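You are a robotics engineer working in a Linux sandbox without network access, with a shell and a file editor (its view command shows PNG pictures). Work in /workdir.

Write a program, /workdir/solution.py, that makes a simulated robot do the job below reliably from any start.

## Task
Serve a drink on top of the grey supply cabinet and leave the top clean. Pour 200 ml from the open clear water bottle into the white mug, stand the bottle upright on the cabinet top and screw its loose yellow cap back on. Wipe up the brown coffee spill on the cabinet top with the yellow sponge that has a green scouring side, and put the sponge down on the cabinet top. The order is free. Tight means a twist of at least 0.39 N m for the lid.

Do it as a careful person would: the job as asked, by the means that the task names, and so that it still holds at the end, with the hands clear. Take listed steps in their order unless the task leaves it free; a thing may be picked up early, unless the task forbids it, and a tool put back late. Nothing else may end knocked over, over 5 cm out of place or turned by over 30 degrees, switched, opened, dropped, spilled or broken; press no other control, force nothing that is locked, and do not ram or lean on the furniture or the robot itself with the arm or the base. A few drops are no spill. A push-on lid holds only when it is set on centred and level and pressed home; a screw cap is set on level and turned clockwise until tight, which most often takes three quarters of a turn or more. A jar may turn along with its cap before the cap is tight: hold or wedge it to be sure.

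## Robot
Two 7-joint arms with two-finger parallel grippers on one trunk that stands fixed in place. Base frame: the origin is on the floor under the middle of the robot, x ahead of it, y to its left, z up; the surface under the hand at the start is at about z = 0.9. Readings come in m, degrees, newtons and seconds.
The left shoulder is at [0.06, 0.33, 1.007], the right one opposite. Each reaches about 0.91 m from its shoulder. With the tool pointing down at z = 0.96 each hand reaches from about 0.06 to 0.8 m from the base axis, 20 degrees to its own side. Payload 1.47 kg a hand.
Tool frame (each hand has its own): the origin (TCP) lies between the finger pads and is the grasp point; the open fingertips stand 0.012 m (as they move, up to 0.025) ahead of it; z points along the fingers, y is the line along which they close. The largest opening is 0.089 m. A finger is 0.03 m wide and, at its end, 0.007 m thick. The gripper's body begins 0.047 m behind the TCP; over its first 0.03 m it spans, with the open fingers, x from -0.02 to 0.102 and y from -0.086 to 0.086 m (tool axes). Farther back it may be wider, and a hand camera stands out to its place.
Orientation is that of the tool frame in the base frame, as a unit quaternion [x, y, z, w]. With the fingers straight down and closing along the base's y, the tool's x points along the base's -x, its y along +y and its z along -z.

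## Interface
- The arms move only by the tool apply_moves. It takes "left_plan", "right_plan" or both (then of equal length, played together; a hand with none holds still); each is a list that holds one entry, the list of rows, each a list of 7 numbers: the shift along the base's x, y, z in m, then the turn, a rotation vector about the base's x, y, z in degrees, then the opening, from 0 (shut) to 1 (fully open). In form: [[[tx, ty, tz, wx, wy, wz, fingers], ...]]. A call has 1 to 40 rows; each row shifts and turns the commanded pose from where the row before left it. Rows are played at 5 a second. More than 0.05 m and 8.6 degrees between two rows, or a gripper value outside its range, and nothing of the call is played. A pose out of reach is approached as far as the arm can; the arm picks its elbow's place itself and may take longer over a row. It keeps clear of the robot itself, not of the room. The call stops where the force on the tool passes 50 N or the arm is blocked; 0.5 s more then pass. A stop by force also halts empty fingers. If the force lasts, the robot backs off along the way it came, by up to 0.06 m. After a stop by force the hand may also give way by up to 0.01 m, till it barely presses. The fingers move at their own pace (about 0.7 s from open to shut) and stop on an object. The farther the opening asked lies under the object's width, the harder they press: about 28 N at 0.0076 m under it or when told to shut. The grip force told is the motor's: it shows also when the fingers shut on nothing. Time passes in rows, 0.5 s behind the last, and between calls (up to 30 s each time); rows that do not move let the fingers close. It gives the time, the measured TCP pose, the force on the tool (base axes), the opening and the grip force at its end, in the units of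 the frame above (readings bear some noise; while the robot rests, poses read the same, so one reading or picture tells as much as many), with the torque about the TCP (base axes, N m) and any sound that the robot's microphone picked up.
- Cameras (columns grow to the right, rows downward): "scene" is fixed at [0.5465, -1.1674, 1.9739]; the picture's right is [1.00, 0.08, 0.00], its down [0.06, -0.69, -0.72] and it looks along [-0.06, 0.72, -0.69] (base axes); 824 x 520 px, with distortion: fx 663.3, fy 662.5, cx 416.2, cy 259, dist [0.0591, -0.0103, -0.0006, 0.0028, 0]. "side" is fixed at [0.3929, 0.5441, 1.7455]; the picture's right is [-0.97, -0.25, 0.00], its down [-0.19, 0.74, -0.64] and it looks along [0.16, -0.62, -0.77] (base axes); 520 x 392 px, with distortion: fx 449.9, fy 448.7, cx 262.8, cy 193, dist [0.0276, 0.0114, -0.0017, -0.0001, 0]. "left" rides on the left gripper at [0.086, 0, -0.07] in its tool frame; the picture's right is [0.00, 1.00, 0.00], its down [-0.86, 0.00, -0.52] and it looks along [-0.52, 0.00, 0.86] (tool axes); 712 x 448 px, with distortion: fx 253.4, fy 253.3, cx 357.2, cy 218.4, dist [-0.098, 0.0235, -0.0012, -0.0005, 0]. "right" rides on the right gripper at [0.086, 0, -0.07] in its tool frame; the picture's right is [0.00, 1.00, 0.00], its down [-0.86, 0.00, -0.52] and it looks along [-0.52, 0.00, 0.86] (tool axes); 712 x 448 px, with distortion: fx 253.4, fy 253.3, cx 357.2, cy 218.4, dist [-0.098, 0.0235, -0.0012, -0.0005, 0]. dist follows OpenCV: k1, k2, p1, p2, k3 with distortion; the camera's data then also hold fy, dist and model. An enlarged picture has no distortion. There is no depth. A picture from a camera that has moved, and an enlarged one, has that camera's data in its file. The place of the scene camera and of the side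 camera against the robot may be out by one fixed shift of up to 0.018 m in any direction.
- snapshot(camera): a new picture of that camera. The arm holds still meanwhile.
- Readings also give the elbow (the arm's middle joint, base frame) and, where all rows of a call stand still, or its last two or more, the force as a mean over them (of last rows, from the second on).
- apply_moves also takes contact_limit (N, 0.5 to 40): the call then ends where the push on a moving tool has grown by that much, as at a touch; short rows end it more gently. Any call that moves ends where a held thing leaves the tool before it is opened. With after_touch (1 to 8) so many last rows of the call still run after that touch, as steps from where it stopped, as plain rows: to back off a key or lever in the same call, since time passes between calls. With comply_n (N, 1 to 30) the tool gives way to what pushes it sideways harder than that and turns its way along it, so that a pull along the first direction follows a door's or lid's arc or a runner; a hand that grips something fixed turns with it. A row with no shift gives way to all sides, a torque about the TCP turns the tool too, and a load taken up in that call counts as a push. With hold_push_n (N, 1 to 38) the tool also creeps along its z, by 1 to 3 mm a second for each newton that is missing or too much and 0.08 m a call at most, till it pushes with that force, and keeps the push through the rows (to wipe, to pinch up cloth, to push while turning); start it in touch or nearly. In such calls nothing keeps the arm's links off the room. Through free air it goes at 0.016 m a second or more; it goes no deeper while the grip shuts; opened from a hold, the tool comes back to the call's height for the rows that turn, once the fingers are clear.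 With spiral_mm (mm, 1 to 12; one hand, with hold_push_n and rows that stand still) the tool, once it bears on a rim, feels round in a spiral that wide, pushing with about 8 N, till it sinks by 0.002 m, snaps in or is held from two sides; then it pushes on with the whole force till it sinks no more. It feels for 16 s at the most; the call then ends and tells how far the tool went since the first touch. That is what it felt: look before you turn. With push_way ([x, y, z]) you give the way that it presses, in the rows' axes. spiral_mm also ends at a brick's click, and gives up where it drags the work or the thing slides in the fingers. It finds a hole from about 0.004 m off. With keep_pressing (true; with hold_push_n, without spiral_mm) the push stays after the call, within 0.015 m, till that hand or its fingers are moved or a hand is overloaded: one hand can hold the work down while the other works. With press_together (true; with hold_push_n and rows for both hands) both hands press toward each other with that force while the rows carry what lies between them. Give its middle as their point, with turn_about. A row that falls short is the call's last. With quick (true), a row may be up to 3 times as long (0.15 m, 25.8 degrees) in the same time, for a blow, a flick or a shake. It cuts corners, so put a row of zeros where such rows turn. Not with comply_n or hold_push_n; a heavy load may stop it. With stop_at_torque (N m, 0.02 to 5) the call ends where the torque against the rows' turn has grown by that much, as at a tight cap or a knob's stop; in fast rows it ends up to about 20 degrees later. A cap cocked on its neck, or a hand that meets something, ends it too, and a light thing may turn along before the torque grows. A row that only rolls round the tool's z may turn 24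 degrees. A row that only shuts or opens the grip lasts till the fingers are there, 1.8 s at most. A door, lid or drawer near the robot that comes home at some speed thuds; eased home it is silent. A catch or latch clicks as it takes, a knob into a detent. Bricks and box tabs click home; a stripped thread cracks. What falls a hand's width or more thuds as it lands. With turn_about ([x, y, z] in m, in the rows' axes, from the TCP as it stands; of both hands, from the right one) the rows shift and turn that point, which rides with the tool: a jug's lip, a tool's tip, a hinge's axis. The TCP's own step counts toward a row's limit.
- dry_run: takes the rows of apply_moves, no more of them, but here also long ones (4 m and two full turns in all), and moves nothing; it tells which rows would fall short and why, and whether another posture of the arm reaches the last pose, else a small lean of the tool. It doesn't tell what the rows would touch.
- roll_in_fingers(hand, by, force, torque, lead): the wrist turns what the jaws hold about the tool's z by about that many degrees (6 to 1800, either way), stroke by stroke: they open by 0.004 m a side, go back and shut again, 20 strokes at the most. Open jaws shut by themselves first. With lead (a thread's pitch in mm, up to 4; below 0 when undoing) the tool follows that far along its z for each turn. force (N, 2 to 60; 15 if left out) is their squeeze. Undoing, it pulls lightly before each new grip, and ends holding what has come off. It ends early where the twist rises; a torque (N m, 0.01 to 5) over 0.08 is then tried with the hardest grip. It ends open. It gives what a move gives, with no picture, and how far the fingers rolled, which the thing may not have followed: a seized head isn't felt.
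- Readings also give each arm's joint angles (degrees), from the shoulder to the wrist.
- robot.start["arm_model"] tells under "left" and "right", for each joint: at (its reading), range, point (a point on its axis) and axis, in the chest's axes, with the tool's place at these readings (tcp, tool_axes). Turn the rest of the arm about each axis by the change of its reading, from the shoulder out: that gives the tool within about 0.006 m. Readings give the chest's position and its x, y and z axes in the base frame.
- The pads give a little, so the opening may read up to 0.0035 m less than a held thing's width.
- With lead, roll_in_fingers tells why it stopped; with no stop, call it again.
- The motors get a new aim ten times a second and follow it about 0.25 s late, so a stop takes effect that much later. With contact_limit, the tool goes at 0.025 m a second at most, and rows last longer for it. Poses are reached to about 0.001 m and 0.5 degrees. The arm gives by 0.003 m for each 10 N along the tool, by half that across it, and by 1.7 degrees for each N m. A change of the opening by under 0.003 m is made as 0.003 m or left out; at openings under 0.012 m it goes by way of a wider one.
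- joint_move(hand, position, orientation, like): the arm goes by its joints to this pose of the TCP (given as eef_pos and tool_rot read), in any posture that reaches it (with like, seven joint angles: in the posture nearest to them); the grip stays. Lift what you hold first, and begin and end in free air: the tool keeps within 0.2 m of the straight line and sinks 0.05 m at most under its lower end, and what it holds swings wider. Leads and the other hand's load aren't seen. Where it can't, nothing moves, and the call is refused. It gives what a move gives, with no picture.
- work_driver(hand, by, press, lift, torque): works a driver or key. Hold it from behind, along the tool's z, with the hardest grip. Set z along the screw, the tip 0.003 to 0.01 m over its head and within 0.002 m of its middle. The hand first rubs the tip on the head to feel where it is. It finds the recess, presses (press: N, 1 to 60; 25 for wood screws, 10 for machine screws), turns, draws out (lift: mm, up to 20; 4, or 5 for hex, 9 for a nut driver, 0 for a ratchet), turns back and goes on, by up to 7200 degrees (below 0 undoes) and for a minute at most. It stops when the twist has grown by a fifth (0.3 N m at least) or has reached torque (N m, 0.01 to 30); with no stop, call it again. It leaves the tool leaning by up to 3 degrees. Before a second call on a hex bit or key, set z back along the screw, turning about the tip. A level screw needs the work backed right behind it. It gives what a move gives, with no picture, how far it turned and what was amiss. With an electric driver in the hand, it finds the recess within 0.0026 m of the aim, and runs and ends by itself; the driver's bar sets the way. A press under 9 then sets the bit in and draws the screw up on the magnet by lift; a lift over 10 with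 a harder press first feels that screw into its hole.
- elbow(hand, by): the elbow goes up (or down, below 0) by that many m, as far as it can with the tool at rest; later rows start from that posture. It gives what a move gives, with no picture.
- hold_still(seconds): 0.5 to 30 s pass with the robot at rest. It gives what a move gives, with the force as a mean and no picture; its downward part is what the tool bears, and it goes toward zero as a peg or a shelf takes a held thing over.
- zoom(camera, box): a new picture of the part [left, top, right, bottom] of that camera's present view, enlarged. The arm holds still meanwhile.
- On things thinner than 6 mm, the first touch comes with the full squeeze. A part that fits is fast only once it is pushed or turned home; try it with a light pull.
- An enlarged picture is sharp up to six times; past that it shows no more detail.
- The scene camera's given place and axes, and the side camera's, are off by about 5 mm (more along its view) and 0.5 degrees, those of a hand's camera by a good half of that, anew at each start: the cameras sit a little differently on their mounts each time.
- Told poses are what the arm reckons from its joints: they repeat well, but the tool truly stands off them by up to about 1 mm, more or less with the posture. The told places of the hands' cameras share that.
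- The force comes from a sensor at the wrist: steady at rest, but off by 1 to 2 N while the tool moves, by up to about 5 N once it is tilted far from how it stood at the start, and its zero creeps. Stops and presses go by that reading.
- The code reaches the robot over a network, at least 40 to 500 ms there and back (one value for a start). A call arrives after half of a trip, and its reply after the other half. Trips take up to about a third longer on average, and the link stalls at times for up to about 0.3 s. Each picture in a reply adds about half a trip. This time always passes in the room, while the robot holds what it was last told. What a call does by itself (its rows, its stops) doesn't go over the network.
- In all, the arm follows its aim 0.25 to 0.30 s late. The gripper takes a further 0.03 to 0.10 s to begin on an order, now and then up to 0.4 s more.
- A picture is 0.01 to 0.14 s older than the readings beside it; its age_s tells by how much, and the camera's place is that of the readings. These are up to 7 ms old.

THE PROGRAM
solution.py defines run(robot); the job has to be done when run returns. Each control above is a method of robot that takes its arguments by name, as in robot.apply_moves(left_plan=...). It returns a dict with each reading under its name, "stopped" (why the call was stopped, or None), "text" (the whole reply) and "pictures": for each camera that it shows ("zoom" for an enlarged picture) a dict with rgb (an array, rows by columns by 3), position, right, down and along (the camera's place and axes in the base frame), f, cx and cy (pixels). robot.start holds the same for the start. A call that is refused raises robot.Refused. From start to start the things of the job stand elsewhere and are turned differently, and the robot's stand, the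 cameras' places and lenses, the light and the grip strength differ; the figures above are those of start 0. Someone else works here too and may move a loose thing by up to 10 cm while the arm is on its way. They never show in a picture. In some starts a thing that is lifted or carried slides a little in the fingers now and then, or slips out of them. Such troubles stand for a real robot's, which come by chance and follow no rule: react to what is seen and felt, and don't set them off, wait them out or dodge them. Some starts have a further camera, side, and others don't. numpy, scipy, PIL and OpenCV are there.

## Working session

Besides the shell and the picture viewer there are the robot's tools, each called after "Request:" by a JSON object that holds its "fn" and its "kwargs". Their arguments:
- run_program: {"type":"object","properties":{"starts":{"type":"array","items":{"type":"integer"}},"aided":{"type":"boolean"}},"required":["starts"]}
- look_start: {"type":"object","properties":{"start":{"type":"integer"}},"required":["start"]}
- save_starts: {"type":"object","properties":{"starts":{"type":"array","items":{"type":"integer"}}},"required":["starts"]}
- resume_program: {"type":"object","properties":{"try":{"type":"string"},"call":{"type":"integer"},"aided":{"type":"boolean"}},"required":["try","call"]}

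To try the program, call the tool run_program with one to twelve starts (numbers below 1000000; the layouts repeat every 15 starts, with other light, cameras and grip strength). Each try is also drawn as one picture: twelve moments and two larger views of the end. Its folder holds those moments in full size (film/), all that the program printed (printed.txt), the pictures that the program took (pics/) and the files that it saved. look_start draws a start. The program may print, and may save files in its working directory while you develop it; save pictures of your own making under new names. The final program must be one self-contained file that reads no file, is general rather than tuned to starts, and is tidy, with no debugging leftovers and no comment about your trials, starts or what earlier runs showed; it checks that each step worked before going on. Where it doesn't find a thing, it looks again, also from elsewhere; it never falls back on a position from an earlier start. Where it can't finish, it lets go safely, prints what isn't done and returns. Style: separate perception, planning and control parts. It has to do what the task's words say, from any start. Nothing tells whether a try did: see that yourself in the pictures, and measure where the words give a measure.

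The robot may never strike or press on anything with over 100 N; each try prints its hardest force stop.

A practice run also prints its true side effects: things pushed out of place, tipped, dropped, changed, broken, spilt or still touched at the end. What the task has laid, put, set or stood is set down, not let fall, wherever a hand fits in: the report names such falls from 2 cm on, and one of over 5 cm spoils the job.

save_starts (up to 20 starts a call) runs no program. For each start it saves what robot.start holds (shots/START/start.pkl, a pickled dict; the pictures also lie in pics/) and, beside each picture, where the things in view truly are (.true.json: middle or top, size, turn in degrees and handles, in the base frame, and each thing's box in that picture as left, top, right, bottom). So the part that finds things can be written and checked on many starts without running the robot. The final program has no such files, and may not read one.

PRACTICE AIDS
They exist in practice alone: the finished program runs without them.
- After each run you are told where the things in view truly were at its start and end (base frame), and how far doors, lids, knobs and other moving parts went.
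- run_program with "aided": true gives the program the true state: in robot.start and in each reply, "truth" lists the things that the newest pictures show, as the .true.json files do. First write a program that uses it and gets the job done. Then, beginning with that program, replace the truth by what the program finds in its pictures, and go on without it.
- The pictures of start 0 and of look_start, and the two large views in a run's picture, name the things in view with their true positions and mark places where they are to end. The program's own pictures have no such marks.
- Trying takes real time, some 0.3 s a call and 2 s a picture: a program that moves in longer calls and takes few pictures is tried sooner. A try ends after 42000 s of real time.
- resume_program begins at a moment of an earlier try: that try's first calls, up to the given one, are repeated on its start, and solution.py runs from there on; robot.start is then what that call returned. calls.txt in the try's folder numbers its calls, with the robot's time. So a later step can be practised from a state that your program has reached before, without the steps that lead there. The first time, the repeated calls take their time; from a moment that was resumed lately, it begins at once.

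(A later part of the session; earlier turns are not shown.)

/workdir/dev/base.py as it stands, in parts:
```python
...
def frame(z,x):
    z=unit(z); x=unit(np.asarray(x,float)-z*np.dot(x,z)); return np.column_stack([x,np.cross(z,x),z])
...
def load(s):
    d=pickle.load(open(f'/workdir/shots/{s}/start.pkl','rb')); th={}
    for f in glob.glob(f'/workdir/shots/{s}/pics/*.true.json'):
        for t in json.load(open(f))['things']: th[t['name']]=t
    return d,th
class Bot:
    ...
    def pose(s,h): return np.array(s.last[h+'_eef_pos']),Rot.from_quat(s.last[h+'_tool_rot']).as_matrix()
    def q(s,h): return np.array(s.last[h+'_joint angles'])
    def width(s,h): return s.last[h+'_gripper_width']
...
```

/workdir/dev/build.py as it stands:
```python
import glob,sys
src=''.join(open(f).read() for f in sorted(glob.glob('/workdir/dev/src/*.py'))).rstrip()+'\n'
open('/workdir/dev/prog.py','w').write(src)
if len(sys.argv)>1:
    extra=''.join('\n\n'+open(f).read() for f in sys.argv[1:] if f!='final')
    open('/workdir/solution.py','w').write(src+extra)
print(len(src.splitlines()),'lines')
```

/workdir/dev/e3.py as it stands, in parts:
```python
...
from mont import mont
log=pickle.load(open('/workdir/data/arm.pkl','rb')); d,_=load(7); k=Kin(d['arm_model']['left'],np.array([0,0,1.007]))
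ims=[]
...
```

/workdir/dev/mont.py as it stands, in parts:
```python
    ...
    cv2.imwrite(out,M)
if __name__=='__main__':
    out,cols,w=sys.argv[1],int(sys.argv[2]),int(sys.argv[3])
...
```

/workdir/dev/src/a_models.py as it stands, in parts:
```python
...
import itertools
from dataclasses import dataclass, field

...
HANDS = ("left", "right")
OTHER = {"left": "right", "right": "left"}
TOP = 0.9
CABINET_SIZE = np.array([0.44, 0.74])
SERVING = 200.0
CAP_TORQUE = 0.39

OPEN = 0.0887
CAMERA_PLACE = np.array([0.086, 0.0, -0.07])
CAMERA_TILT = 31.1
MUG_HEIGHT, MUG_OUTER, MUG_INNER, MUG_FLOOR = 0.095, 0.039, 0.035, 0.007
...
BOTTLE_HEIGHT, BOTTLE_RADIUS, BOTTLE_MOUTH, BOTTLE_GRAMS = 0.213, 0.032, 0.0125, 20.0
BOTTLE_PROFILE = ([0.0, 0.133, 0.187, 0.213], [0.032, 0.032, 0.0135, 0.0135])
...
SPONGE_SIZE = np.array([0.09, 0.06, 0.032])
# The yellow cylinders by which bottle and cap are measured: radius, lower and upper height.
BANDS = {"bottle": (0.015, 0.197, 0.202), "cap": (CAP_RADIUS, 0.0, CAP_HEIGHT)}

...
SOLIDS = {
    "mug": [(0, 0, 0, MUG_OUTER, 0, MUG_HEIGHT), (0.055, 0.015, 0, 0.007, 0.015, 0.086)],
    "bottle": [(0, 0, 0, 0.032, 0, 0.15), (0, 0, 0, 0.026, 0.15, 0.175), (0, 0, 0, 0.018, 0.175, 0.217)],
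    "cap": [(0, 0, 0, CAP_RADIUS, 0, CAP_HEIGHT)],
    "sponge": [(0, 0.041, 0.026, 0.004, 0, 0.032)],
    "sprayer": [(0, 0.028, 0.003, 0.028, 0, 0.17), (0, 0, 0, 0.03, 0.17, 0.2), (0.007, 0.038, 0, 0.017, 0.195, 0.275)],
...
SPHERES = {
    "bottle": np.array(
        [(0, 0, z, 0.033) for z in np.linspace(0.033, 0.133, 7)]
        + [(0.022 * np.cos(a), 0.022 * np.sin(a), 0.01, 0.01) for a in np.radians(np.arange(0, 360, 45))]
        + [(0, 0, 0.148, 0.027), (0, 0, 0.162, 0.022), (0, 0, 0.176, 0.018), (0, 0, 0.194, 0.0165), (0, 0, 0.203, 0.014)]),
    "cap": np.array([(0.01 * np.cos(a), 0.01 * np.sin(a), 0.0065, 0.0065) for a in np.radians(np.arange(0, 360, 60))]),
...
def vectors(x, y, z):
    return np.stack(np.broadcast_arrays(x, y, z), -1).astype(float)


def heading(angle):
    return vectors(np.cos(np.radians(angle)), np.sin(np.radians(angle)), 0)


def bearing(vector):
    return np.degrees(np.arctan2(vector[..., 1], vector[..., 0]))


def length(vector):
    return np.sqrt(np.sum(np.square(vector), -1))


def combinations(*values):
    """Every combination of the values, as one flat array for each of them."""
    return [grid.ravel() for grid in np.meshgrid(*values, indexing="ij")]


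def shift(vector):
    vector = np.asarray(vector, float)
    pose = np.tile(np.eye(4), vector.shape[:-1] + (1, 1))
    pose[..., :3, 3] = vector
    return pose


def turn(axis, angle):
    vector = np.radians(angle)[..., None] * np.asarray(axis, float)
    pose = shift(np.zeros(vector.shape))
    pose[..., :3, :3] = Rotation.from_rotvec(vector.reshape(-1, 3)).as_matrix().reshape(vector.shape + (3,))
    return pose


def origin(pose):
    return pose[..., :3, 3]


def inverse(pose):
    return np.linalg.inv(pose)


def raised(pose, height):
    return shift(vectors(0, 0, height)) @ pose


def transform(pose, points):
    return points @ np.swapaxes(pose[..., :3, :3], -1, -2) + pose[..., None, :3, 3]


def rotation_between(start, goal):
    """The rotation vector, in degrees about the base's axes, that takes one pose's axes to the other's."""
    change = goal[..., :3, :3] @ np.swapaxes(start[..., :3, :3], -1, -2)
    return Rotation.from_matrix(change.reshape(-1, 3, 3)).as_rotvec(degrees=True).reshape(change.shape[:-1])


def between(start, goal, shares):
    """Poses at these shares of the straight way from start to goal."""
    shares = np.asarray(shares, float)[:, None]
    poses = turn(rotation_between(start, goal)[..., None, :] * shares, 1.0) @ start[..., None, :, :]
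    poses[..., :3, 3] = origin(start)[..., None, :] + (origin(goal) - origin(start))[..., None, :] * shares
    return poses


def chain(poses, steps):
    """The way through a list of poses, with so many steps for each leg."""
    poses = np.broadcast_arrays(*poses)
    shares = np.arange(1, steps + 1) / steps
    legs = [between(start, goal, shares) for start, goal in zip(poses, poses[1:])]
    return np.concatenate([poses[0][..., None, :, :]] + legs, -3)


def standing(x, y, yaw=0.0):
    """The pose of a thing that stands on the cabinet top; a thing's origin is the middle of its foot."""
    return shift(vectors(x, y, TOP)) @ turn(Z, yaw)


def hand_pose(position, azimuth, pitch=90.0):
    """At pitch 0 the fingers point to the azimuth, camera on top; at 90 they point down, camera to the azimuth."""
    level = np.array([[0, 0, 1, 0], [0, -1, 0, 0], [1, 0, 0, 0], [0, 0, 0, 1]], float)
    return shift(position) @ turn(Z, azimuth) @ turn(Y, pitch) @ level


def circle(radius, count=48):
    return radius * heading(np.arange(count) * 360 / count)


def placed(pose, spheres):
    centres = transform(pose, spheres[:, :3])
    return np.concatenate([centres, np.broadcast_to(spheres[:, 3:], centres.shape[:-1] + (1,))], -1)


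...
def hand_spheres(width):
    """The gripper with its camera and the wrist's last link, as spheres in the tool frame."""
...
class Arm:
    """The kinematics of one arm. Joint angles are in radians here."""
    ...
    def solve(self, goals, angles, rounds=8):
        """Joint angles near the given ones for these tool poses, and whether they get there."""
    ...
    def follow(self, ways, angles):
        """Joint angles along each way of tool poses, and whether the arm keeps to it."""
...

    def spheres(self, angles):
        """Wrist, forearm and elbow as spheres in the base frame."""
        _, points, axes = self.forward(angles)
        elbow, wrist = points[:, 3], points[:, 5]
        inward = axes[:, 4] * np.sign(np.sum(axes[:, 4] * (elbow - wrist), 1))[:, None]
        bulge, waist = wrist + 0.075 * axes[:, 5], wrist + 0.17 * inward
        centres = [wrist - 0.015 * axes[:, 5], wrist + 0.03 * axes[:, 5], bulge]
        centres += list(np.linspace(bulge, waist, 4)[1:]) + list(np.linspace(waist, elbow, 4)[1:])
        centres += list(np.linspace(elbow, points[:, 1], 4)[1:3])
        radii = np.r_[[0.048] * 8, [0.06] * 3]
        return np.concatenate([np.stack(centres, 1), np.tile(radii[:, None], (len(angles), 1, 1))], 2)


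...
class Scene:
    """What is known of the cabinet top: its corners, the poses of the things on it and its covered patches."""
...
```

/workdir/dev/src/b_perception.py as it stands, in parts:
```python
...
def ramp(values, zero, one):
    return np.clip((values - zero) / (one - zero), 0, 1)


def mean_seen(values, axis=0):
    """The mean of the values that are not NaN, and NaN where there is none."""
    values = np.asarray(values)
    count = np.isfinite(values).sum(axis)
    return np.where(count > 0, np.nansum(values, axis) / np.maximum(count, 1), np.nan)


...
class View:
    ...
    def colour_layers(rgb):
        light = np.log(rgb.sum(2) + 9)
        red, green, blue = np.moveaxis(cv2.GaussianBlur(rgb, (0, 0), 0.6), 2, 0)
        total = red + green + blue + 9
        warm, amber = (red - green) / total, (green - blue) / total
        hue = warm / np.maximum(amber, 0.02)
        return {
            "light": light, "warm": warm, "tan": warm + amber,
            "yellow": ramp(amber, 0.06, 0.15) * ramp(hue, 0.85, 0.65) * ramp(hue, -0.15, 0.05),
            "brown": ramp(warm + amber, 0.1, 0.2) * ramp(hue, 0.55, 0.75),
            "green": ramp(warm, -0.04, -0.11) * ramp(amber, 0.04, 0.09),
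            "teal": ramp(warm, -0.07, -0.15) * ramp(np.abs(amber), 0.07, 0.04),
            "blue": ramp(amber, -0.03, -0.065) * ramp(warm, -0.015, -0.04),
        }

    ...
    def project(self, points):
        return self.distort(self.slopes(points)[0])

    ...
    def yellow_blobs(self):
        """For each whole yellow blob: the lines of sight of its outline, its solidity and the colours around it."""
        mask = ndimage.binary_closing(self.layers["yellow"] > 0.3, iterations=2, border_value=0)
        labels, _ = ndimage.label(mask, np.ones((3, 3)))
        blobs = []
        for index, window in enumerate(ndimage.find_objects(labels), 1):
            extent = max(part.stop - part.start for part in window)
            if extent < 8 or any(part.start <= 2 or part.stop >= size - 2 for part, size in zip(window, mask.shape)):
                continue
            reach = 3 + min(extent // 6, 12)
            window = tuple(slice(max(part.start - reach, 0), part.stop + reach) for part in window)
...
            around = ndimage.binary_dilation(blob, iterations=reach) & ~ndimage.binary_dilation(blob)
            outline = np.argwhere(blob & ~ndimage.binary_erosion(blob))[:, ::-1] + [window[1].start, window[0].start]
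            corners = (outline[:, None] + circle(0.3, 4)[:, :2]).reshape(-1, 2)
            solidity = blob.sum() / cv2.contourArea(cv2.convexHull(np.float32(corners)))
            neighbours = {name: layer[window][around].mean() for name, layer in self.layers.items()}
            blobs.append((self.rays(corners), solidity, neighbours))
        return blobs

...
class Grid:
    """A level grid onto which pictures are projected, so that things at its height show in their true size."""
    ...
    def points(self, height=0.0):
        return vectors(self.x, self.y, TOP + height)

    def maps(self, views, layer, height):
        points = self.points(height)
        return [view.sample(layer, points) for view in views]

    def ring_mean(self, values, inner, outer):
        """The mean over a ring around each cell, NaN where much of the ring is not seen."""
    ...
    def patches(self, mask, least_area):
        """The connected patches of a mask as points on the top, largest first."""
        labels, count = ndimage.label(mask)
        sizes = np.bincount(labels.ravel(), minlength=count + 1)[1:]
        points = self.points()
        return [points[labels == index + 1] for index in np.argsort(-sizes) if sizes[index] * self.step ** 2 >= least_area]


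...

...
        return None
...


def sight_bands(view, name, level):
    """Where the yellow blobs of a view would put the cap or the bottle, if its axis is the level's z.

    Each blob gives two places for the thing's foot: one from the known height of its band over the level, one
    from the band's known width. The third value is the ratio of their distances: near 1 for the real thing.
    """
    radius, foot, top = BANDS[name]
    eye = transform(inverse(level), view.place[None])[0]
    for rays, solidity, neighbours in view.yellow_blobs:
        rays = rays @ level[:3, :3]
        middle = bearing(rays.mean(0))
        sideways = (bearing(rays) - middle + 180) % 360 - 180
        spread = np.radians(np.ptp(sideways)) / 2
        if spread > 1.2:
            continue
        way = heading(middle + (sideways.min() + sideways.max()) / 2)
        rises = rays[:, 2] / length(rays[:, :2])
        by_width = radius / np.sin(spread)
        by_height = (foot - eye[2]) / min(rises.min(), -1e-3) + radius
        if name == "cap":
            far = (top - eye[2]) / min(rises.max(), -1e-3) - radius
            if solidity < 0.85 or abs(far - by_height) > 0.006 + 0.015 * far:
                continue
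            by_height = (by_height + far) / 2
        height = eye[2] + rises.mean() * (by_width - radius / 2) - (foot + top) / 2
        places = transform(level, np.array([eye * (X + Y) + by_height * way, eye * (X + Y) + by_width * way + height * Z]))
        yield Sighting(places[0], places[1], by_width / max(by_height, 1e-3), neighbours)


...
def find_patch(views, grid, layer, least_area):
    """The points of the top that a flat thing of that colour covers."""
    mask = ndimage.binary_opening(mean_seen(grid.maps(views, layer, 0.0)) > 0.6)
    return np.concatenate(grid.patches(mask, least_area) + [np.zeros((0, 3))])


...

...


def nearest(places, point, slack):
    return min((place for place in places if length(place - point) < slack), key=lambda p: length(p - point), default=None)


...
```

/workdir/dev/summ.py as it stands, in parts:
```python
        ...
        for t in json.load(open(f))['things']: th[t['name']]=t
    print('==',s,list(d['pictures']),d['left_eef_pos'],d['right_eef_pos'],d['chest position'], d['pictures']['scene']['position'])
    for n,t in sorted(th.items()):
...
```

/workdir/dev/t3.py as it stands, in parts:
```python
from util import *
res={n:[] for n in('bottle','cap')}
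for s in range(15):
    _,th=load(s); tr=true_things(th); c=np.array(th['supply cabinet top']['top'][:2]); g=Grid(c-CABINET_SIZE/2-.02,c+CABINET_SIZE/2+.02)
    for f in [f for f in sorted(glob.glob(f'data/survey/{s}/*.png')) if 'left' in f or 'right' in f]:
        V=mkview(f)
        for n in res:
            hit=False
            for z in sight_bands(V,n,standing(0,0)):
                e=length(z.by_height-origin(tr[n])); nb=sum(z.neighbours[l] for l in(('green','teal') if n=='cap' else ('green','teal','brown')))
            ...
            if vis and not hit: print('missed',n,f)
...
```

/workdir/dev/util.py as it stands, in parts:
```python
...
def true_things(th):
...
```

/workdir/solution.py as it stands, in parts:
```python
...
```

View /workdir/view/a.png

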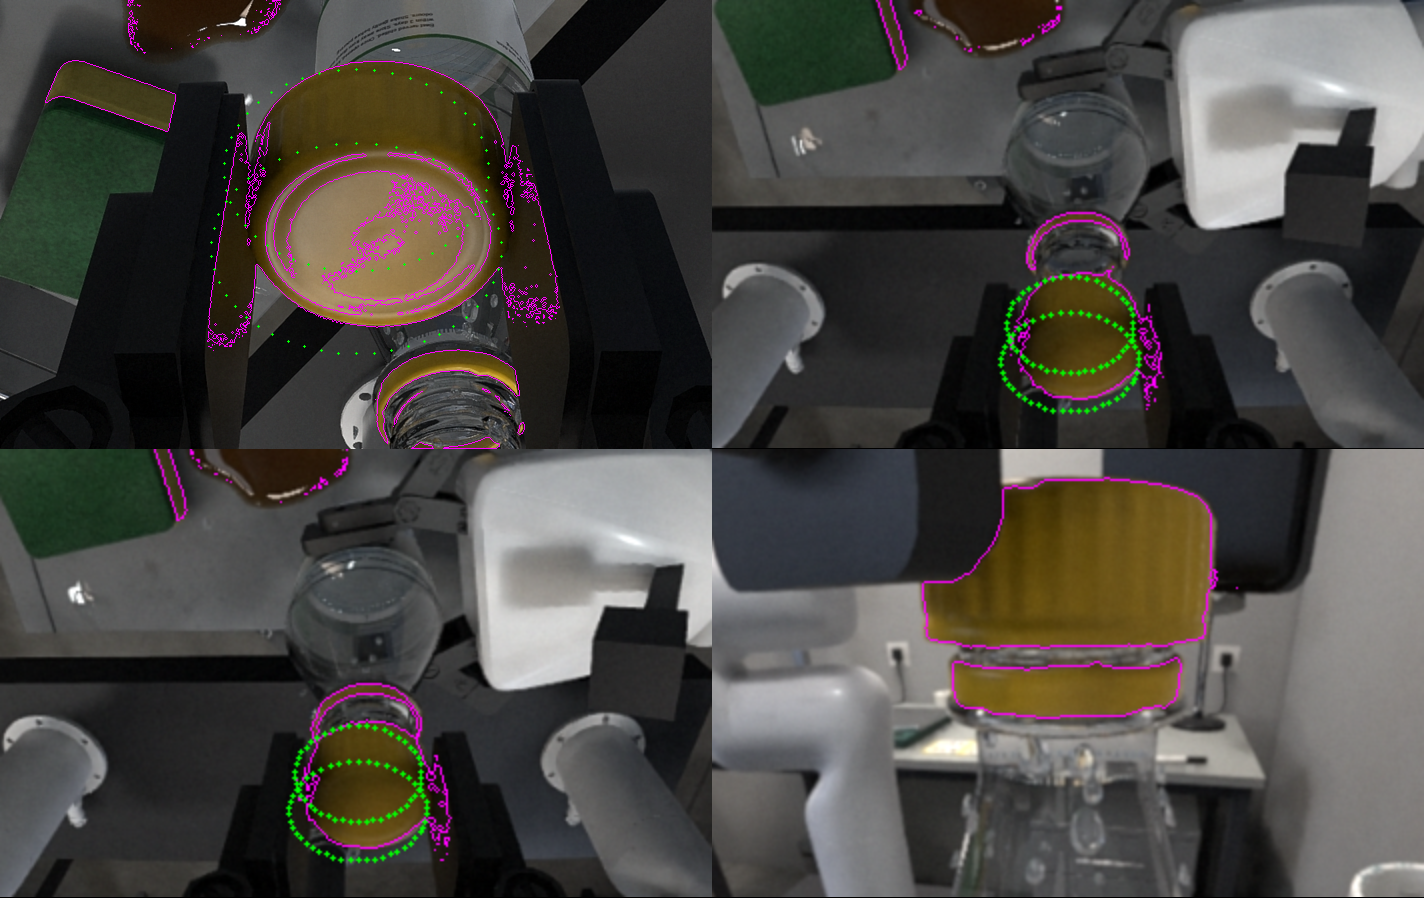

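```bash
cd /workdir; python - <<'E'
p='dev/src/b_perception.py'; s=open(p).read()
s=s.replace('ramp(amber, 0.07, 0.17) * ramp(hue, 0.85, 0.65)','ramp(amber, 0.06, 0.15) * ramp(hue, 0.85, 0.65)')
s=s.replace('''            blob = labels[window] == index
''','''            blob = ndimage.binary_fill_holes(labels[window] == index)
''')
s=s.replace('solidity = self.layers["yellow"][window][blob].sum() / cv2','solidity = blob.sum() / cv2')
s=s.replace('if solidity < 0.75 or','if solidity < 0.85 or')
s=s.replace('''def nearest(places''','''def measure_held_cap(view, foot):
    """How far the held cap's lower edge stands from its expected middle toward the camera, or None."""
    way = transform(inverse(foot), view.place[None])[0] * (X + Y)
    reaches = np.arange(0.006, 0.03, 0.0001)
    line = reaches[:, None, None] * way / length(way) + np.linspace(-0.002, 0.002, 9)[:, None] * np.cross(Z, way) / length(way)
    pixels = view.project(transform(foot, line.reshape(-1, 3)))
    yellow = ndimage.map_coordinates(view.layers["yellow"], pixels.T[::-1], order=1).reshape(len(reaches), -1).mean(1) > 0.5
    return float(reaches[np.argmin(yellow)]) if yellow[0] and not yellow.all() else None


def nearest(places''')
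s=s.replace('''def sight_bands(''','''def find_film(views, grid, around):
    """The points near the wiped ones where the top is still browner than its surroundings."""
    reach = cKDTree(around).query(grid.points())[0]
    residues = []
    for tan in grid.maps(views, "tan", 0.0):
        tan = grid.ring_mean(tan, 0, 0.004)
        surroundings = tan[(reach > 0.01) & (reach < 0.04) & np.isfinite(tan)]
        if len(surroundings) > 100:
            residues.append(tan - np.median(surroundings))
    if not residues or np.isfinite(mean_seen(residues)[reach < 0.003]).mean() < 0.9:
        return None
    film = (mean_seen(residues) > 0.016) & (reach < 0.012)
    return np.concatenate(grid.patches(ndimage.binary_opening(film), 6e-5) + [np.zeros((0, 3))])


def sight_bands(''')
open(p,'w').write(s)
p='dev/src/a_models.py'; s=open(p).read()
s=s.replace('"bottle": (0.0157, 0.197, 0.202)','"bottle": (0.015, 0.197, 0.202)')
open(p,'w').write(s)
E
python dev/build.py; python dev/t3.py; cat dev/src/b_perception.py | sed -n '/^def find_cabinet/,$p' | grep -n '^def \|^[A-Z]'
```

```text
664 lines
missed cap data/survey/12/000_right.png
bottle 75 err [0.0044 0.0081 0.0121] ratio [0.8635 0.9082 0.9616 1.0934 1.7517] nb [0.     0.0026 0.0209 0.1643]
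  false [('1/000_right', 0.194, 1.4, 0.0), ('1/003_right', 0.184, 1.49, 0.0), ('3/000_right', 0.185, 1.49, 0.0), ('4/000_right', 0.19, 1.45, 0.0), ('6/000_right', 0.184, 1.43, 0.0), ('8/000_right', 0.06, 1.49, 0.0), ('8/003_right', 0.062, 1.5, 0.0), ('9/000_right', 0.272, 1.44, 0.0), ('11/000_right', 0.03, 1.45, 0.0), ('11/003_right', 0.028, 1.45, 0.0), ('11/005_right', 0.108, 1.49, 0.0), ('11/005_right', 0.029, 1.5, 0.0), ('12/000_left', 0.031, 1.36, 0.0), ('12/003_right', 0.025, 1.36, 0.01), ('13/000_right', 0.208, 1.49, 0.0), ('14/000_left', 0.035, 1.34, 0.0), ('14/000_right', 0.051, 1.42, 0.0), ('14/003_right', 0.027, 1.37, 0.0)]
cap 89 err [0.0032 0.0053 0.0099] ratio [0.8391 0.9217 0.9587 0.9813 1.0081] nb [0. 0. 0. 0.]
  false []
1:def find_cabinet(views):
20:def find_film(views, grid, around):
35:def sight_bands(view, name, level):
64:def find_band(views, grid, name):
79:def find_cap(views, grid):
83:def find_bottle(views, grid):
87:def rim_scores(grid, light):
100:def find_mug(views, grid):
113:def find_sponge(views, grid):
123:def find_sprayer(views, grid):
136:FINDERS = {"mug": find_mug, "bottle": find_bottle, "cap": find_cap, "sponge": find_sponge, "sprayer": find_sprayer}
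139:def find_patch(views, grid, layer, least_area):
145:def measure_from_above(view, name, guess, slack):
151:def measure_from_side(view, guess, slack):
156:def measure_held_cap(view, foot):
166:def nearest(places, point, slack):
170:def measure_mug(view, guess):
187:def measure_serving(view, foot):
```

```bash
cd /workdir; python - <<'E'
p='dev/src/a_models.py'; s=open(p).read()
s=s.replace('''    def spheres(self, angles):
        """Wrist''','''    def reach(self, start, angles, goals):
        """The postures in which the arm, coming from this pose and posture, is likely to arrive at the goals."""
        angles = np.tile(angles, (len(goals), 1))
        for poses in np.swapaxes(between(start, goals, np.linspace(0.1, 1, 10)), 0, 1):
            angles, there = self.solve(poses, angles, 4)
        wound = ~there & (np.abs(angles[:, 6]) > self.limits[6, 1] - 2 * self.LIMIT_MARGIN)
        angles[wound, 6] *= -0.7
        return self.solve(goals, angles, 15)[0]

    def spheres(self, angles):
        """Wrist''')
s=s.rstrip()+'''

    def distance(self, points, skip=()):
        """How far these points are from the things on the top."""
        least = np.full(points.shape[:-1], np.inf)
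        for name in self.things.keys() - set(skip):
            x, y, z = np.moveaxis((points - origin(self.things[name])) @ self.things[name][:3, :3], -1, 0)
            for middle, half_x, half_y, rounding, foot, top in SOLIDS[name]:
                level = np.hypot(np.maximum(np.abs(x - middle) - half_x, 0), np.maximum(np.abs(y) - half_y, 0)) - rounding
                upright = np.maximum(foot - z, z - top)
                outside = np.hypot(np.maximum(level, 0), np.maximum(upright, 0))
                least = np.minimum(least, outside + np.minimum(np.maximum(level, upright), 0))
        return least

    def room_distance(self, points):
        """How far these points are from the wall behind the cabinet and from what stands to its right."""
        x, y = points[..., 0], points[..., 1]
        beside = np.hypot(np.maximum(self.low[0] - x, 0), np.maximum(y - self.low[1] + 0.02, 0))
        return np.minimum(self.high[0] + WALL_GAP - x, beside)

    def hides(self, eye, points, skip=()):
        sights = points[..., None, :] + (eye - points)[..., None, :] * np.linspace(0, 0.8, 25)[:, None]
        return self.distance(sights, skip).min(-1) < 0.006


@dataclass
class Hand:
    """An arm as it stands, and what it carries; the grip is the pose of that thing in the tool frame."""
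    arm: Arm
    pose: np.ndarray = None
    angles: np.ndarray = None
    width: float = OPEN
    load: str = None
    grip: np.ndarray = None

    def tool_spheres(self):
        spheres = hand_spheres(self.width)
        return np.r_[spheres, placed(self.grip, SPHERES[self.load])] if self.load else spheres

    def spheres(self):
        return np.r_[placed(self.pose, self.tool_spheres()), self.arm.spheres(self.angles[None])[0]]


'''
s=s.replace('''CABINET_SIZE = np.array([0.44, 0.74])
''','''CABINET_SIZE = np.array([0.44, 0.74])
WALL_GAP = 0.012
''').replace('import dataclass, field','import dataclass, field, replace')
open(p,'w').write(s)

p='dev/src/b_perception.py'; s=open(p).read()
s=s.replace('''def find_film(views, grid, around):
    """The points near the wiped ones where the top is still browner than its surroundings."""
    reach = cKDTree(around).query(grid.points())[0]
    residues = []
    for tan in grid.maps(views, "tan", 0.0):
        tan = grid.ring_mean(tan, 0, 0.004)
''','''def find_film(views, scene, wiped):
    """The points at the wiped ones where the top is still browner than around them; None if they are hidden."""
    grid = Grid(wiped.min(0) - 0.04, wiped.max(0) + 0.04)
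    reach = cKDTree(wiped).query(grid.points())[0]
    residues = []
    for view, tan in zip(views, grid.maps(views, "tan", 0.0)):
        tan = grid.ring_mean(np.where(scene.hides(view.place, grid.points()), np.float32("nan"), tan), 0, 0.004)
''')
s=s.replace('''    mask = ndimage.binary_opening(mean_seen(grid.maps(views, layer, 0.0)) > 0.6)
''','''    mask = np.any([ndimage.binary_opening(values > 0.6, iterations=2) for values in grid.maps(views, layer, 0.0)], 0)
''')
open(p,'w').write(s)
E
cat > dev/src/c_planning.py <<'E'
# ======================================================================================================
# Planning
# ======================================================================================================

CAP_GRIP_HEIGHT = 0.0275
CAP_HOVER = 0.045
LIP_SETBACK = 0.015
RELEASE_OPENING = {"sponge": 0.8, "cap": 0.55, "bottle": 1.0}


@dataclass
class Plan:
    """Tool poses to pass through, the first of them in free air, and what was chosen along with them."""
    way: np.ndarray
    choice: dict


def lip_height(tilt):
    """The lowest height over the top for the bottle's lip that keeps the bottle off the mug and the top."""
    tilt = np.radians(tilt)[..., None]
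    along = np.linspace(0, BOTTLE_HEIGHT, 72)
    bulge, back = np.maximum(np.interp(along, *BOTTLE_PROFILE), 0.0165) - BOTTLE_MOUTH, along - BOTTLE_HEIGHT
    ahead, up = bulge * np.cos(tilt) + back * np.sin(tilt), back * np.cos(tilt) - bulge * np.sin(tilt)
    margin = 0.012 + 0.025 * np.cos(tilt) ** 2
    beyond = np.maximum(LIP_SETBACK - ahead - MUG_OUTER - margin, 0)
    return np.max(np.maximum(MUG_HEIGHT + margin - 1.5 * beyond, 0.04) - up, -1)


def pouring_pose(mug, grip, tilt, azimuth, spin, lift):
    """The tool pose that tilts the bottle toward the azimuth with its lip over the mug, short of the middle."""
    lip = mug * (X + Y) - LIP_SETBACK * heading(azimuth) + vectors(0, 0, TOP + lift + lip_height(tilt))
    bottle = shift(lip) @ turn(Z, azimuth) @ turn(Y, tilt) @ shift([-BOTTLE_MOUTH, 0, -BOTTLE_HEIGHT]) @ turn(Z, spin)
    return bottle @ inverse(grip)


def capping_pose(bottle, azimuth, over_rim):
    return hand_pose(bottle + (BOTTLE_HEIGHT + CAP_GRIP_HEIGHT + over_rim) * Z, azimuth)


class Planner:
    """Proposes ways for the hands that the arms can follow and that keep clear of everything known."""

    TRAVEL_GAP = 0.025

    def __init__(self, scene, hands):
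        self.scene, self.hands = scene, hands
        self.random = np.random.default_rng(0)

    def gaps(self, name, spheres, skip=()):
        """The least room around each set of spheres. Besides things, "top" and "arm" may be skipped."""
        points = spheres[..., :3]
        room = np.minimum(self.scene.distance(points, skip), self.scene.room_distance(points))
        if "top" not in skip:
            room = np.minimum(room, points[..., 2] - TOP)
        if "arm" not in skip:
            others = self.hands[OTHER[name]].spheres()
            for group in (others[others[:, 3] < 0.025], others[others[:, 3] >= 0.025]):
                distance, index = cKDTree(group[:, :3]).query(points, distance_upper_bound=0.16)
                room = np.minimum(room, distance - np.r_[group[:, 3], 0][index])
        return (room - spheres[..., 3]).min(-1)

    def tool_gaps(self, name, poses, skip=(), **changes):
        """The least room around the hand and its load at these poses, with another width or load if given."""
        spheres = replace(self.hands[name], **changes).tool_spheres()
        flat = poses.reshape(-1, 4, 4)
        parts = [self.gaps(name, placed(flat[first:first + 2000], spheres), skip) for first in range(0, len(flat), 2000)]
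        return np.concatenate(parts).reshape(poses.shape[:-2])

    def arm_gaps(self, name, ways, angles=None, skip=()):
        """The least room around the arm along each way, -1 where it cannot follow."""
        hand = self.hands[name]
        angles = hand.arm.reach(hand.pose, hand.angles, ways[:, 0]) if angles is None else angles
        postures, follows = hand.arm.follow(ways, angles)
        gaps = self.gaps(name, hand.arm.spheres(postures.reshape(-1, 7)), skip).reshape(ways.shape[:2])
        return np.where(follows[:, None], gaps, -1)

    def ranked(self, name, ways, gaps, costs, enough, steps=3, skip=(), **choices):
        """The workable ones of these ways as plans: first those with enough room and a low cost."""
        def merit(index):
            return np.minimum(gaps[index] / enough, 1) - costs[index]

        gaps = np.array(gaps)
        order = np.flatnonzero((gaps > 0.001) & np.isfinite(costs))
        order = order[np.argsort(-merit(order))]
        for first in range(0, min(len(order), 1600), 200):
            batch = order[first:first + 200]
            dense = chain(list(np.swapaxes(ways[batch], 0, 1)), steps)
            gaps[batch] = np.minimum(gaps[batch], self.arm_gaps(name, dense, skip=skip).min(1))
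            batch = batch[gaps[batch] > 0.001]
            batch = batch[np.argsort(-merit(batch))]
            for index in np.r_[batch[:2], batch[3:len(batch):max(len(batch) // 5, 1)]]:
                yield Plan(ways[index], {key: values[index] for key, values in choices.items()})

    def route(self, name, goal):
        """Tool poses that lead from where the hand is to the goal, or None."""
        hand = self.hands[name]
        ends = self.tool_gaps(name, np.array([hand.pose, goal]))
        for count in (0, 40, 120):
            corners = [hand.pose[None], *self.detours(hand, goal, count), goal[None]]
            ways = chain(corners, 10 if count else 24)
            wanted = np.minimum(ends[0] + 0.05 * length(origin(ways) - origin(hand.pose)),
                                ends[1] + 0.05 * length(origin(ways) - origin(goal)))
            wanted = np.minimum(wanted - 0.003, self.TRAVEL_GAP * (0.5 if count > 100 else 1))
            clear = np.flatnonzero(np.all(self.tool_gaps(name, ways) >= wanted, 1))
            if len(clear):
                clear = clear[self.arm_gaps(name, ways[clear], hand.angles).min(1) > 0.004]
            if len(clear):
                effort = length(np.diff(origin(ways), axis=1)) + 0.002 * length(rotation_between(ways[:, :-1], ways[:, 1:]))
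                best = clear[np.argmin(effort.sum(1)[clear])]
                return [poses[best] for poses in corners[1:-1]] + [goal]
        return None

    def detours(self, hand, goal, count):
        """Two sets of random poses, above the start and above the goal, for ways that the straight one won't do."""
        if not count:
            return []
        uniform = functools.partial(self.random.uniform, size=count)
        height = uniform(min(hand.pose[2, 3], goal[2, 3]), TOP + 0.45)
        whole_turn = self.random.choice([0, 0, 0, 360, -360], count)
        stages = []
        for end, share in ((hand.pose, uniform(0, 0.4)), (goal, uniform(0.6, 1))):
            poses = turn(Z, whole_turn * share) @ between(hand.pose, goal, share)
            inward = (hand.arm.shoulder - origin(end)) * uniform(0, 0.25)[:, None]
            aside = vectors(uniform(-0.1, 0.05), uniform(-0.12, 0.12), 0)
            poses[:, :3, 3] = origin(end) + (inward + aside) * np.minimum(uniform(0, 1.5), 1)[:, None]
            poses[:, 0, 3] = np.maximum(poses[:, 0, 3], min(end[0, 3], 0.27))
            poses[:, 2, 3] = np.maximum(height + uniform(-0.04, 0.04), end[2, 3] - 0.1)
            stages.append(poses)
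        return stages

    def grasps(self, name, thing):
        """Ways from a hover to a grasp of the thing."""
        pose = self.scene.things[thing]
        if thing == "sponge":
            azimuth, lean, offset, opening = combinations((0, 180), (0, 15, -15, 30, -30), np.arange(-2, 3) / 100, (1, 0.9, 0.82))
            grasp = pose @ hand_pose(vectors(offset, 0, SPONGE_SIZE[2] + 0.001), azimuth, 90 + lean)
            hover = grasp @ shift(-0.1 * Z)
            costs = np.abs(lean) / 120 + 8 * np.abs(offset) + 0.8 * (1 - opening)
        elif thing == "cap":
            azimuth, opening = combinations(np.arange(0, 360, 15), (0.6, 0.5))
            grasp = hand_pose(origin(pose) + CAP_GRIP_HEIGHT * Z, azimuth)
            hover = raised(grasp, CAP_HOVER + 0.022)
            costs = 2 * (0.6 - opening) + length(rotation_between(self.hands[name].pose, grasp)) / 1000
        else:
            azimuth, pitch, height, slope, opening = combinations(np.arange(-10, 155, 5), (0, 10, 20), (0.114, 0.122),
                                                                  (0, 30, 60), (1, 0.9))
            grasp = hand_pose(origin(pose) + vectors(0, 0, height), azimuth, pitch)
            hover = shift(0.1 * (vectors(0, 0, np.sin(np.radians(slope))) - np.cos(np.radians(slope))[:, None] * heading(azimuth))) @ grasp
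            natural = bearing(origin(pose) - self.hands[name].arm.shoulder) + 40
            costs = np.abs(azimuth - natural) / 400 + pitch / 70 + 6 * (height - 0.114) + slope / 600 + 1.5 * (1 - opening)
        approach, gaps = chain([hover, grasp], 4), np.zeros(len(grasp))
        for value in np.unique(opening):
            gaps[opening == value] = self.tool_gaps(name, approach[opening == value], (thing, "top"), width=value * OPEN).min(1)
        ways = np.stack([hover, grasp, raised(grasp, 0.04)], 1)
        return self.ranked(name, ways, gaps, costs, 0.018, skip=(thing,), opening=opening)

    def placings(self, name, wish):
        """Ways to set the load down and draw back. wish gives the cost of places; infinity rules one out."""
        hand, scene = self.hands[name], self.scene
        reach = {"sponge": 0.056, "bottle": 0.035, "cap": 0.02}[hand.load]
        x, y = combinations(*(np.arange(low + reach + 0.015, high - reach - 0.015, 0.015) for low, high in zip(scene.low, scene.high)))
        places = vectors(x, y, TOP)
        covered = np.r_[scene.cloth, scene.spill, [[9, 9, 9]]]
        free = (cKDTree(covered).query(places)[0] > reach + 0.005) & (scene.distance(places + 0.01 * Z) > reach + 0.005)
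        costs = np.where(free, wish(places), np.inf)
        best = np.argsort(costs)[:min(60, np.isfinite(costs).sum())]
        if not len(best):
            return iter(())
        yaw = bearing((hand.pose @ hand.grip)[:3, 0])
        best, swing = combinations(best, np.arange(-75, 76, 15))
        down = standing(x[best], y[best], yaw + swing) @ inverse(hand.grip)
        hover, away = raised(down, 0.04), down @ shift(-0.09 * Z)
        gaps = np.minimum(self.tool_gaps(name, chain([hover, down], 1), ("top",)).min(1),
                          self.tool_gaps(name, chain([down, away], 2), ("top",), load=None,
                                         width=RELEASE_OPENING[hand.load] * OPEN).min(1))
        return self.ranked(name, np.stack([hover, down, away], 1), gaps, costs[best] + np.abs(swing) / 500, 0.03)

    def capping_costs(self, places):
        """How ill these places suit the bottle while the left hand screws the cap on and the right one holds it."""
        span = length((places - self.hands["left"].arm.shoulder)[..., :2])
        stretch = length((places - self.hands["right"].arm.shoulder)[..., :2])
        ring = circle(0.115, 12) + (BOTTLE_HEIGHT + 0.09) * Z
        around = (self.scene.distance(places[..., None, :] + ring, ("bottle",)).min(-1) > 0.04) & (self.scene.room_distance(places) > 0.13)
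        crowding = ramp(self.scene.distance(places + 0.01 * Z, ("bottle",)), 0.1, 0.04)
        if "cap" in self.scene.things:
            crowding = crowding + 2 * ramp(length(places - origin(self.scene.things["cap"])), 0.14, 0.08)
        return np.where(around & (span < 0.555) & (stretch > 0.36), crowding + ramp(span, 0.48, 0.68) + ramp(stretch, 0.5, 0.2), np.inf)

    def wipes(self, name, patch):
        """Ways round the four corners between which the held sponge covers the patch, stroking along two sides."""
        yaw, crosswise, short = combinations(np.arange(0, 360, 15), (0, 1), (0, 0.008, 0.016))
        along, across = heading(yaw + 90 - 90 * crosswise), heading(yaw + 90 * crosswise)
        middle = patch.mean(0)
        lengthwise, sideways = (patch - middle) @ along.T, (patch - middle) @ across.T
        first, last = lengthwise.min(0) + short, lengthwise.max(0) - short
        spare = np.maximum(0.03 - (last - first), 0) / 2
        inset = np.minimum(np.where(crosswise, SPONGE_SIZE[1], SPONGE_SIZE[0]) / 2 - 0.013 + short / 2, np.ptp(sideways, axis=0) / 2)
        lanes = sideways.min(0) + inset, sideways.max(0) - inset
        corners = [middle + end[:, None] * along + lane[:, None] * across for end, lane in
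                   ((first - spare, lanes[0]), (last + spare, lanes[0]), (last + spare, lanes[1]), (first - spare, lanes[1]))]
        poses = [standing(corner[:, 0], corner[:, 1], yaw) @ inverse(self.hands[name].grip) for corner in corners]
        poses = [raised(poses[0], 0.04)] + poses
        gaps = self.tool_gaps(name, chain(poses + poses[1:2], 3), ("top",)).min(1)
        costs = 12 * short + 0.2 * crosswise + length(rotation_between(self.hands[name].pose, poses[0])) / 900
        return self.ranked(name, np.stack(poses, 1), gaps, costs, 0.018)

    def pours(self, name, last_tilt):
        """Ways that tilt the held bottle over the mug, from upright to the last tilt."""
        hand, mug = self.hands[name], origin(self.scene.things["mug"])
        azimuth, spin, lift = combinations(np.arange(-30, 180, 10), (0, 25, -25, 50, -50), (0, 0.01, 0.02))
        tilts = np.linspace(0, last_tilt, 12)
        ways = pouring_pose(mug, hand.grip, tilts, azimuth[:, None], spin[:, None], lift[:, None])
        others = self.tool_gaps(name, ways, ("mug", "arm")).min(1)
        gaps = np.minimum(others, 3 * self.tool_gaps(name, ways, ("arm",)).min(1))
        costs = np.abs(azimuth + spin - bearing(mug - hand.arm.shoulder) - 35) / 300 + np.abs(spin) / 150 + 15 * lift
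        return self.ranked(name, ways, gaps, costs, 0.025, 1, ("arm",), azimuth=azimuth, spin=spin, lift=lift)

    def watches(self, name, busy):
        """Poses from which this hand's camera sees the mug's far inner wall past the spheres of the busy arm."""
        hand, mug = self.hands[name], origin(self.scene.things["mug"])
        azimuth, elevation, distance = combinations(np.arange(60, 241, 15), (42, 50, 58, 66), (0.22, 0.28, 0.34, 0.4, 0.47))
        target = mug + (MUG_HEIGHT - 0.02) * Z
        eyes = target + distance[:, None] * (np.cos(np.radians(elevation))[:, None] * heading(azimuth)
                                             + vectors(0, 0, np.sin(np.radians(elevation))))
        poses = hand_pose(eyes, azimuth, 180 - elevation - CAMERA_TILT) @ shift(-CAMERA_PLACE)
        wall = MUG_INNER * heading(azimuth[:, None] + np.linspace(130, 230, 9)) + mug + 0.058 * Z
        marks = np.concatenate([wall, np.broadcast_to(circle(MUG_INNER, 12) + mug + MUG_HEIGHT * Z, (len(eyes), 12, 3))], 1)
        sights = eyes[:, None] - marks
        offsets = busy[-1][:, :3] - marks[:, :, None]
        ahead = np.clip(np.sum(offsets * sights[:, :, None], -1) / length(sights)[..., None] ** 2, 0, 1)
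        blocked = np.any(length(offsets - ahead[..., None] * sights[:, :, None]) < busy[-1][:, 3] + 0.003, -1)
        blocked |= self.scene.hides(eyes[:, None], marks, ("mug",))
        hidden = np.maximum(blocked[:, :9].mean(1), blocked[:, 9:].mean(1))
        tool, others = placed(poses, hand.tool_spheres()), np.concatenate(busy)
        apart = (cKDTree(others[:, :3]).query(tool[..., :3])[0] - tool[..., 3]).min(1) - others[:, 3].max()
        gaps = np.minimum(self.tool_gaps(name, poses), apart)
        costs = np.where(hidden < 0.5, 1.5 * hidden + distance + np.abs(elevation - 56) / 100, np.inf)
        return self.ranked(name, poses[:, None], gaps - 0.015, costs, 0.03)

    def swept(self, name, way):
        """The spheres of an arm, from where it stands, at each pose of a way."""
        hand = self.hands[name]
        postures = hand.arm.follow(way[None], hand.angles)[0][0]
        return [replace(hand, pose=pose, angles=angles).spheres() for pose, angles in zip(way, postures)]


E
cat > dev/t_plan.py <<'E'
from util import *
def mk(s):
    d,th=load(s); tr=true_things(th); c=np.array(th['supply cabinet top']['top'][:2])
    tr['sprayer']=standing(c[0]+.097,c[1]+.29,90)
    sc=Scene(c-CABINET_SIZE/2-[.004,0],c+CABINET_SIZE/2-[.004,0],tr)
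    g=Grid(sc.low,sc.high,.004); P=g.points()
    sc.cloth=P[(abs(g.x-c[0]+.004)<.155)&(abs(g.y-c[1]+.169)<.155)]; sc.spill=P[np.hypot((g.x-c[0]+.102)/.037,(g.y-c[1]-.18)/.049)<1]
    H={h:Hand(Arm(d['arm_model'][h],np.array(d['chest position'])),shift(d[h+'_eef_pos'])@turn(Y,180),np.radians(d[h+'_joint angles'])) for h in HANDS}
    return sc,H,Planner(sc,H)
def go(H,h,poses):
    q,ok=H[h].arm.follow(chain([H[h].pose,*poses],12)[None],H[h].angles); H[h].pose=poses[-1]; H[h].angles=q[0,-1]
    if not ok[0]: print('   !! cannot follow',h)
def rt(pl,H,h,goal):
    r=pl.route(h,goal)
    if r is None: return False
    go(H,h,r); return len(r)
def first(pl,H,h,plans,tag,skip=(),**ch):
    t0=time.time()
    for k,p in enumerate(itertools.islice(plans,10)):
        if 'opening' in p.choice: H[h].width=p.choice['opening']*OPEN
        n=rt(pl,H,h,p.way[0])
        if n:
            w=p.way[min(1,len(p.way)-1)]; ch_={a:round(float(b),3) for a,b in p.choice.items()}
            print(f' {tag}[{k},{n}] {origin(w).round(2)} az{bearing(w[:3,0]+w[:3,2]):.0f} p{np.degrees(np.arctan2(-w[2,2],w[2,0])):.0f} {list(ch_.values())} g{pl.tool_gaps(h,chain(list(p.way)+[p.way[-1]],3),skip+("top",)).min()*1000:.0f} {time.time()-t0:.1f}s',end=';'); return p
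    print(' ',tag,'FAILED',end=';'); raise Trouble
PARK={h:hand_pose([.3,.34*s,1.28],180) for h,s in(('left',1),('right',-1))}
def take(sc,pl,H,h,n,w):
    p=first(pl,H,h,pl.grasps(h,n),n,(n,)); go(H,h,p.way[1:2]); H[h].grip=inverse(p.way[1])@(sc.things.pop(n) if n=='sponge' else standing(*origin(sc.things.pop(n))[:2],bearing(p.way[1][:3,0]+p.way[1][:3,2]))); H[h].load=n; H[h].width=w; go(H,h,p.way[2:])
def put(sc,pl,H,h,wish):
    p=first(pl,H,h,pl.placings(h,wish),'put'); go(H,h,p.way[1:2]); sc.things[H[h].load]=p.way[1]@H[h].grip; H[h].width=RELEASE_OPENING[H[h].load]*OPEN; H[h].load=None; go(H,h,p.way[2:])
def park(pl,H,h):
    if not rt(pl,H,h,PARK[h]): print(' park FAILED',h); raise Trouble
def sim(sc,H,pl):
    for h in HANDS: park(pl,H,h)
    home=origin(sc.things['sponge']); take(sc,pl,H,'left','sponge',.043)
    p=first(pl,H,'left',pl.wipes('left',sc.spill),'wipe'); put(sc,pl,H,'left',lambda P:4*length(P-home)); sc.spill=sc.spill[:0]; park(pl,H,'left'); print('\n  ',end='')
    take(sc,pl,H,'right','bottle',.055)
    p=first(pl,H,'right',pl.pours('right',98),'pour')
    first(pl,H,'left',pl.watches('left',pl.swept('right',p.way[:-1])),'watch'); park(pl,H,'left'); print('\n  ',end='')
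    put(sc,pl,H,'right',pl.capping_costs); park(pl,H,'right'); b=origin(sc.things['bottle'])
    take(sc,pl,H,'left','cap',.032)
    if not rt(pl,H,'left',capping_pose(b,bearing(b-H['left'].arm.shoulder)-90,CAP_HOVER)): print('no route to neck')
    take(sc,pl,H,'right','bottle',.055); print()
if __name__=='__main__':
  for s in map(int,sys.argv[1:]):
    print(s,end=':')
    try: sim(*mk(s))
    except Trouble: print()
E
python dev/build.py; python dev/t_plan.py 0 1 2 3 4 8 10 12 14
```

```text
961 lines
0: sponge[0,1] [0.4  0.09 0.93] az151 p90 [1.0] g49 0.1s; wipe[0,1] [ 0.42 -0.05  0.93] az180 p90 [] g22 0.1s; put[0,1] [0.4  0.11 0.93] az180 p90 [] g41 0.1s;
   bottle[0,3] [ 0.7  -0.05  1.01] az15 p-0 [1.0] g29 0.2s; pour[0,3] [0.52 0.05 1.15] az70 p9 [70.0, 0.0, 0.0] g13 0.2s; watch[0,3] [0.53 0.24 1.16] az90 p107 [] g66 0.1s;
   put[0,3] [ 0.35 -0.    1.01] az85 p-0 [] g45 0.2s; cap[0,3] [ 0.43 -0.12  0.93] az180 p90 [0.6] g50 0.1s; bottle[0,1] [ 0.35 -0.    1.01] az90 p-0 [1.0] g40 0.1s;
1: sponge[0,1] [0.4  0.13 0.93] az-80 p75 [1.0] g17 0.1s; wipe[0,3] [ 0.42 -0.05  0.93] az30 p75 [] g17 0.1s; put[0,3] [0.37 0.09 0.93] az45 p75 [] g32 0.1s;
   bottle[0,1] [ 0.54 -0.09  1.01] az65 p-0 [1.0] g75 0.1s; pour[0,3] [0.49 0.04 1.15] az80 p9 [80.0, 0.0, 0.0] g13 0.2s; watch[0,1] [0.5  0.24 1.16] az90 p107 [] g80 0.0s;
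   put[0,3] [ 0.35 -0.    1.01] az80 p-0 [] g32 0.2s; cap[0,3] [ 0.43 -0.12  0.93] az90 p90 [0.6] g33 0.1s; bottle[0,1] [ 0.35 -0.    1.01] az90 p-0 [1.0] g40 0.1s;
2: sponge[0,1] [0.39 0.1  0.93] az-159 p90 [1.0] g139 0.1s; wipe[0,1] [ 0.43 -0.05  0.93] az-165 p90 [] g20 0.1s; put[0,1] [0.39 0.11 0.93] az-165 p90 [] g144 0.1s;
   bottle[0,1] [ 0.69 -0.05  1.02] az50 p10 [1.0] g9 0.1s; pour[0,3] [ 0.56 -0.11  1.16] az60 p19 [60.0, 0.0, 0.0] g13 0.2s; watch[0,3] [0.51 0.16 1.25] az105 p107 [] g72 0.1s;
   put[0,3] [0.47 0.01 1.02] az60 p10 [] g10 0.2s; cap[0,3] [ 0.43 -0.12  0.93] az105 p90 [0.6] g24 0.3s; bottle[0,3] [0.47 0.01 1.01] az65 p-0 [1.0] g23 0.2s;   !! cannot follow right

3: sponge[0,1] [0.45 0.1  0.93] az-120 p90 [1.0] g111 0.1s; wipe[0,1] [ 0.5  -0.02  0.93] az-105 p90 [] g21 0.1s; put[0,1] [0.45 0.11 0.93] az-105 p90 [] g111 0.1s;
   bottle[0,1] [ 0.56 -0.1   1.01] az65 p-0 [1.0] g65 0.1s; pour[0,3] [ 0.67 -0.05  1.15] az54 p6 [10.0, 50.0, 0.0] g13 0.2s; watch[0,3] [0.57 0.09 1.2 ] az135 p107 [] g42 0.1s;
   put[0,3] [ 0.4  -0.    1.01] az60 p-0 [] g42 0.2s; cap[0,3] [ 0.48 -0.12  0.93] az90 p90 [0.6] g33 0.1s; bottle[0,1] [ 0.4  -0.    1.01] az85 p-0 [1.0] g43 0.1s;
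4: sponge[0,1] [0.45 0.12 0.93] az-56 p90 [1.0] g97 0.1s; wipe[0,1] [0.45 0.01 0.93] az-105 p90 [] g19 0.0s; put[0,1] [0.45 0.11 0.93] az-105 p90 [] g111 0.1s;
   bottle[0,1] [ 0.56 -0.09  1.01] az65 p-0 [1.0] g59 0.1s; pour[0,3] [ 0.7  -0.1   1.15] az60 p9 [60.0, 0.0, 0.0] g13 0.2s; watch[0,3] [0.58 0.07 1.2 ] az135 p107 [] g32 0.1s;
   put[0,3] [ 0.4  -0.    1.01] az75 p-0 [] g42 0.2s; cap[0,3] [ 0.48 -0.12  0.93] az90 p90 [0.6] g33 0.1s; bottle[0,1] [ 0.4  -0.    1.01] az85 p-0 [1.0] g43 0.1s;
8: park FAILED left

10: sponge[0,1] [0.4  0.07 0.93] az-80 p60 [1.0] g21 0.0s; wipe[0,1] [ 0.39 -0.09  0.93] az-15 p60 [] g20 0.1s; put[0,1] [0.39 0.06 0.93] az-15 p60 [] g31 0.1s;
   bottle[0,3] [ 0.7  -0.16  1.01] az25 p-0 [1.0] g20 0.2s;   !! cannot follow right
   !! cannot follow right
 pour[0,3] [0.51 0.03 1.15] az80 p9 [80.0, 0.0, 0.0] g13 0.2s; watch[0,3] [0.56 0.21 1.16] az75 p107 [] g65 0.1s;
   put[0,3] [ 0.35 -0.05  1.01] az80 p-0 [] g52 0.1s; cap[0,3] [ 0.43 -0.17  0.93] az-90 p90 [0.6] g58 0.2s; bottle[1,3] [ 0.35 -0.05  1.01] az80 p-0 [1.0] g42 0.6s;
12: sponge[0,1] [0.39 0.11 0.93] az-174 p90 [1.0] g81 0.1s; wipe[0,1] [ 0.42 -0.05  0.93] az180 p90 [] g22 0.0s; put[0,1] [0.4  0.11 0.93] az180 p90 [] g66 0.1s;
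   bottle[0,3] [ 0.34 -0.14  1.01] az75 p-0 [1.0] g37 0.3s; pour[0,3] [ 0.52 -0.02  1.15] az70 p9 [70.0, 0.0, 0.0] g13 0.2s; watch[0,3] [0.53 0.21 1.2 ] az90 p107 [] g46 0.1s;
   put[0,3] [ 0.35 -0.    1.01] az85 p-0 [] g45 0.2s;   !! cannot follow left
 cap[0,3] [ 0.43 -0.12  0.93] az90 p90 [0.6] g33 0.1s; bottle[0,1] [ 0.35 -0.    1.01] az90 p-0 [1.0] g40 0.1s;
14: sponge[0,1] [0.4  0.11 0.93] az-80 p90 [1.0] g46 0.1s; wipe[0,1] [ 0.44 -0.03  0.93] az30 p90 [] g4 0.0s; put[0,1] [0.4  0.11 0.93] az30 p90 [] g50 0.1s;
   bottle[0,1] [ 0.36 -0.09  1.01] az80 p-0 [1.0] g67 0.1s; pour[0,3] [ 0.52 -0.02  1.15] az70 p9 [70.0, 0.0, 0.0] g13 0.2s; watch[0,1] [0.49 0.16 1.16] az105 p107 [] g61 0.0s;
   put[0,3] [ 0.35 -0.    1.01] az85 p-0 [] g37 0.2s; cap[0,3] [ 0.43 -0.12  0.93] az90 p90 [0.6] g33 0.1s; bottle[0,1] [ 0.35 -0.    1.01] az90 p-0 [1.0] g40 0.1s;
```

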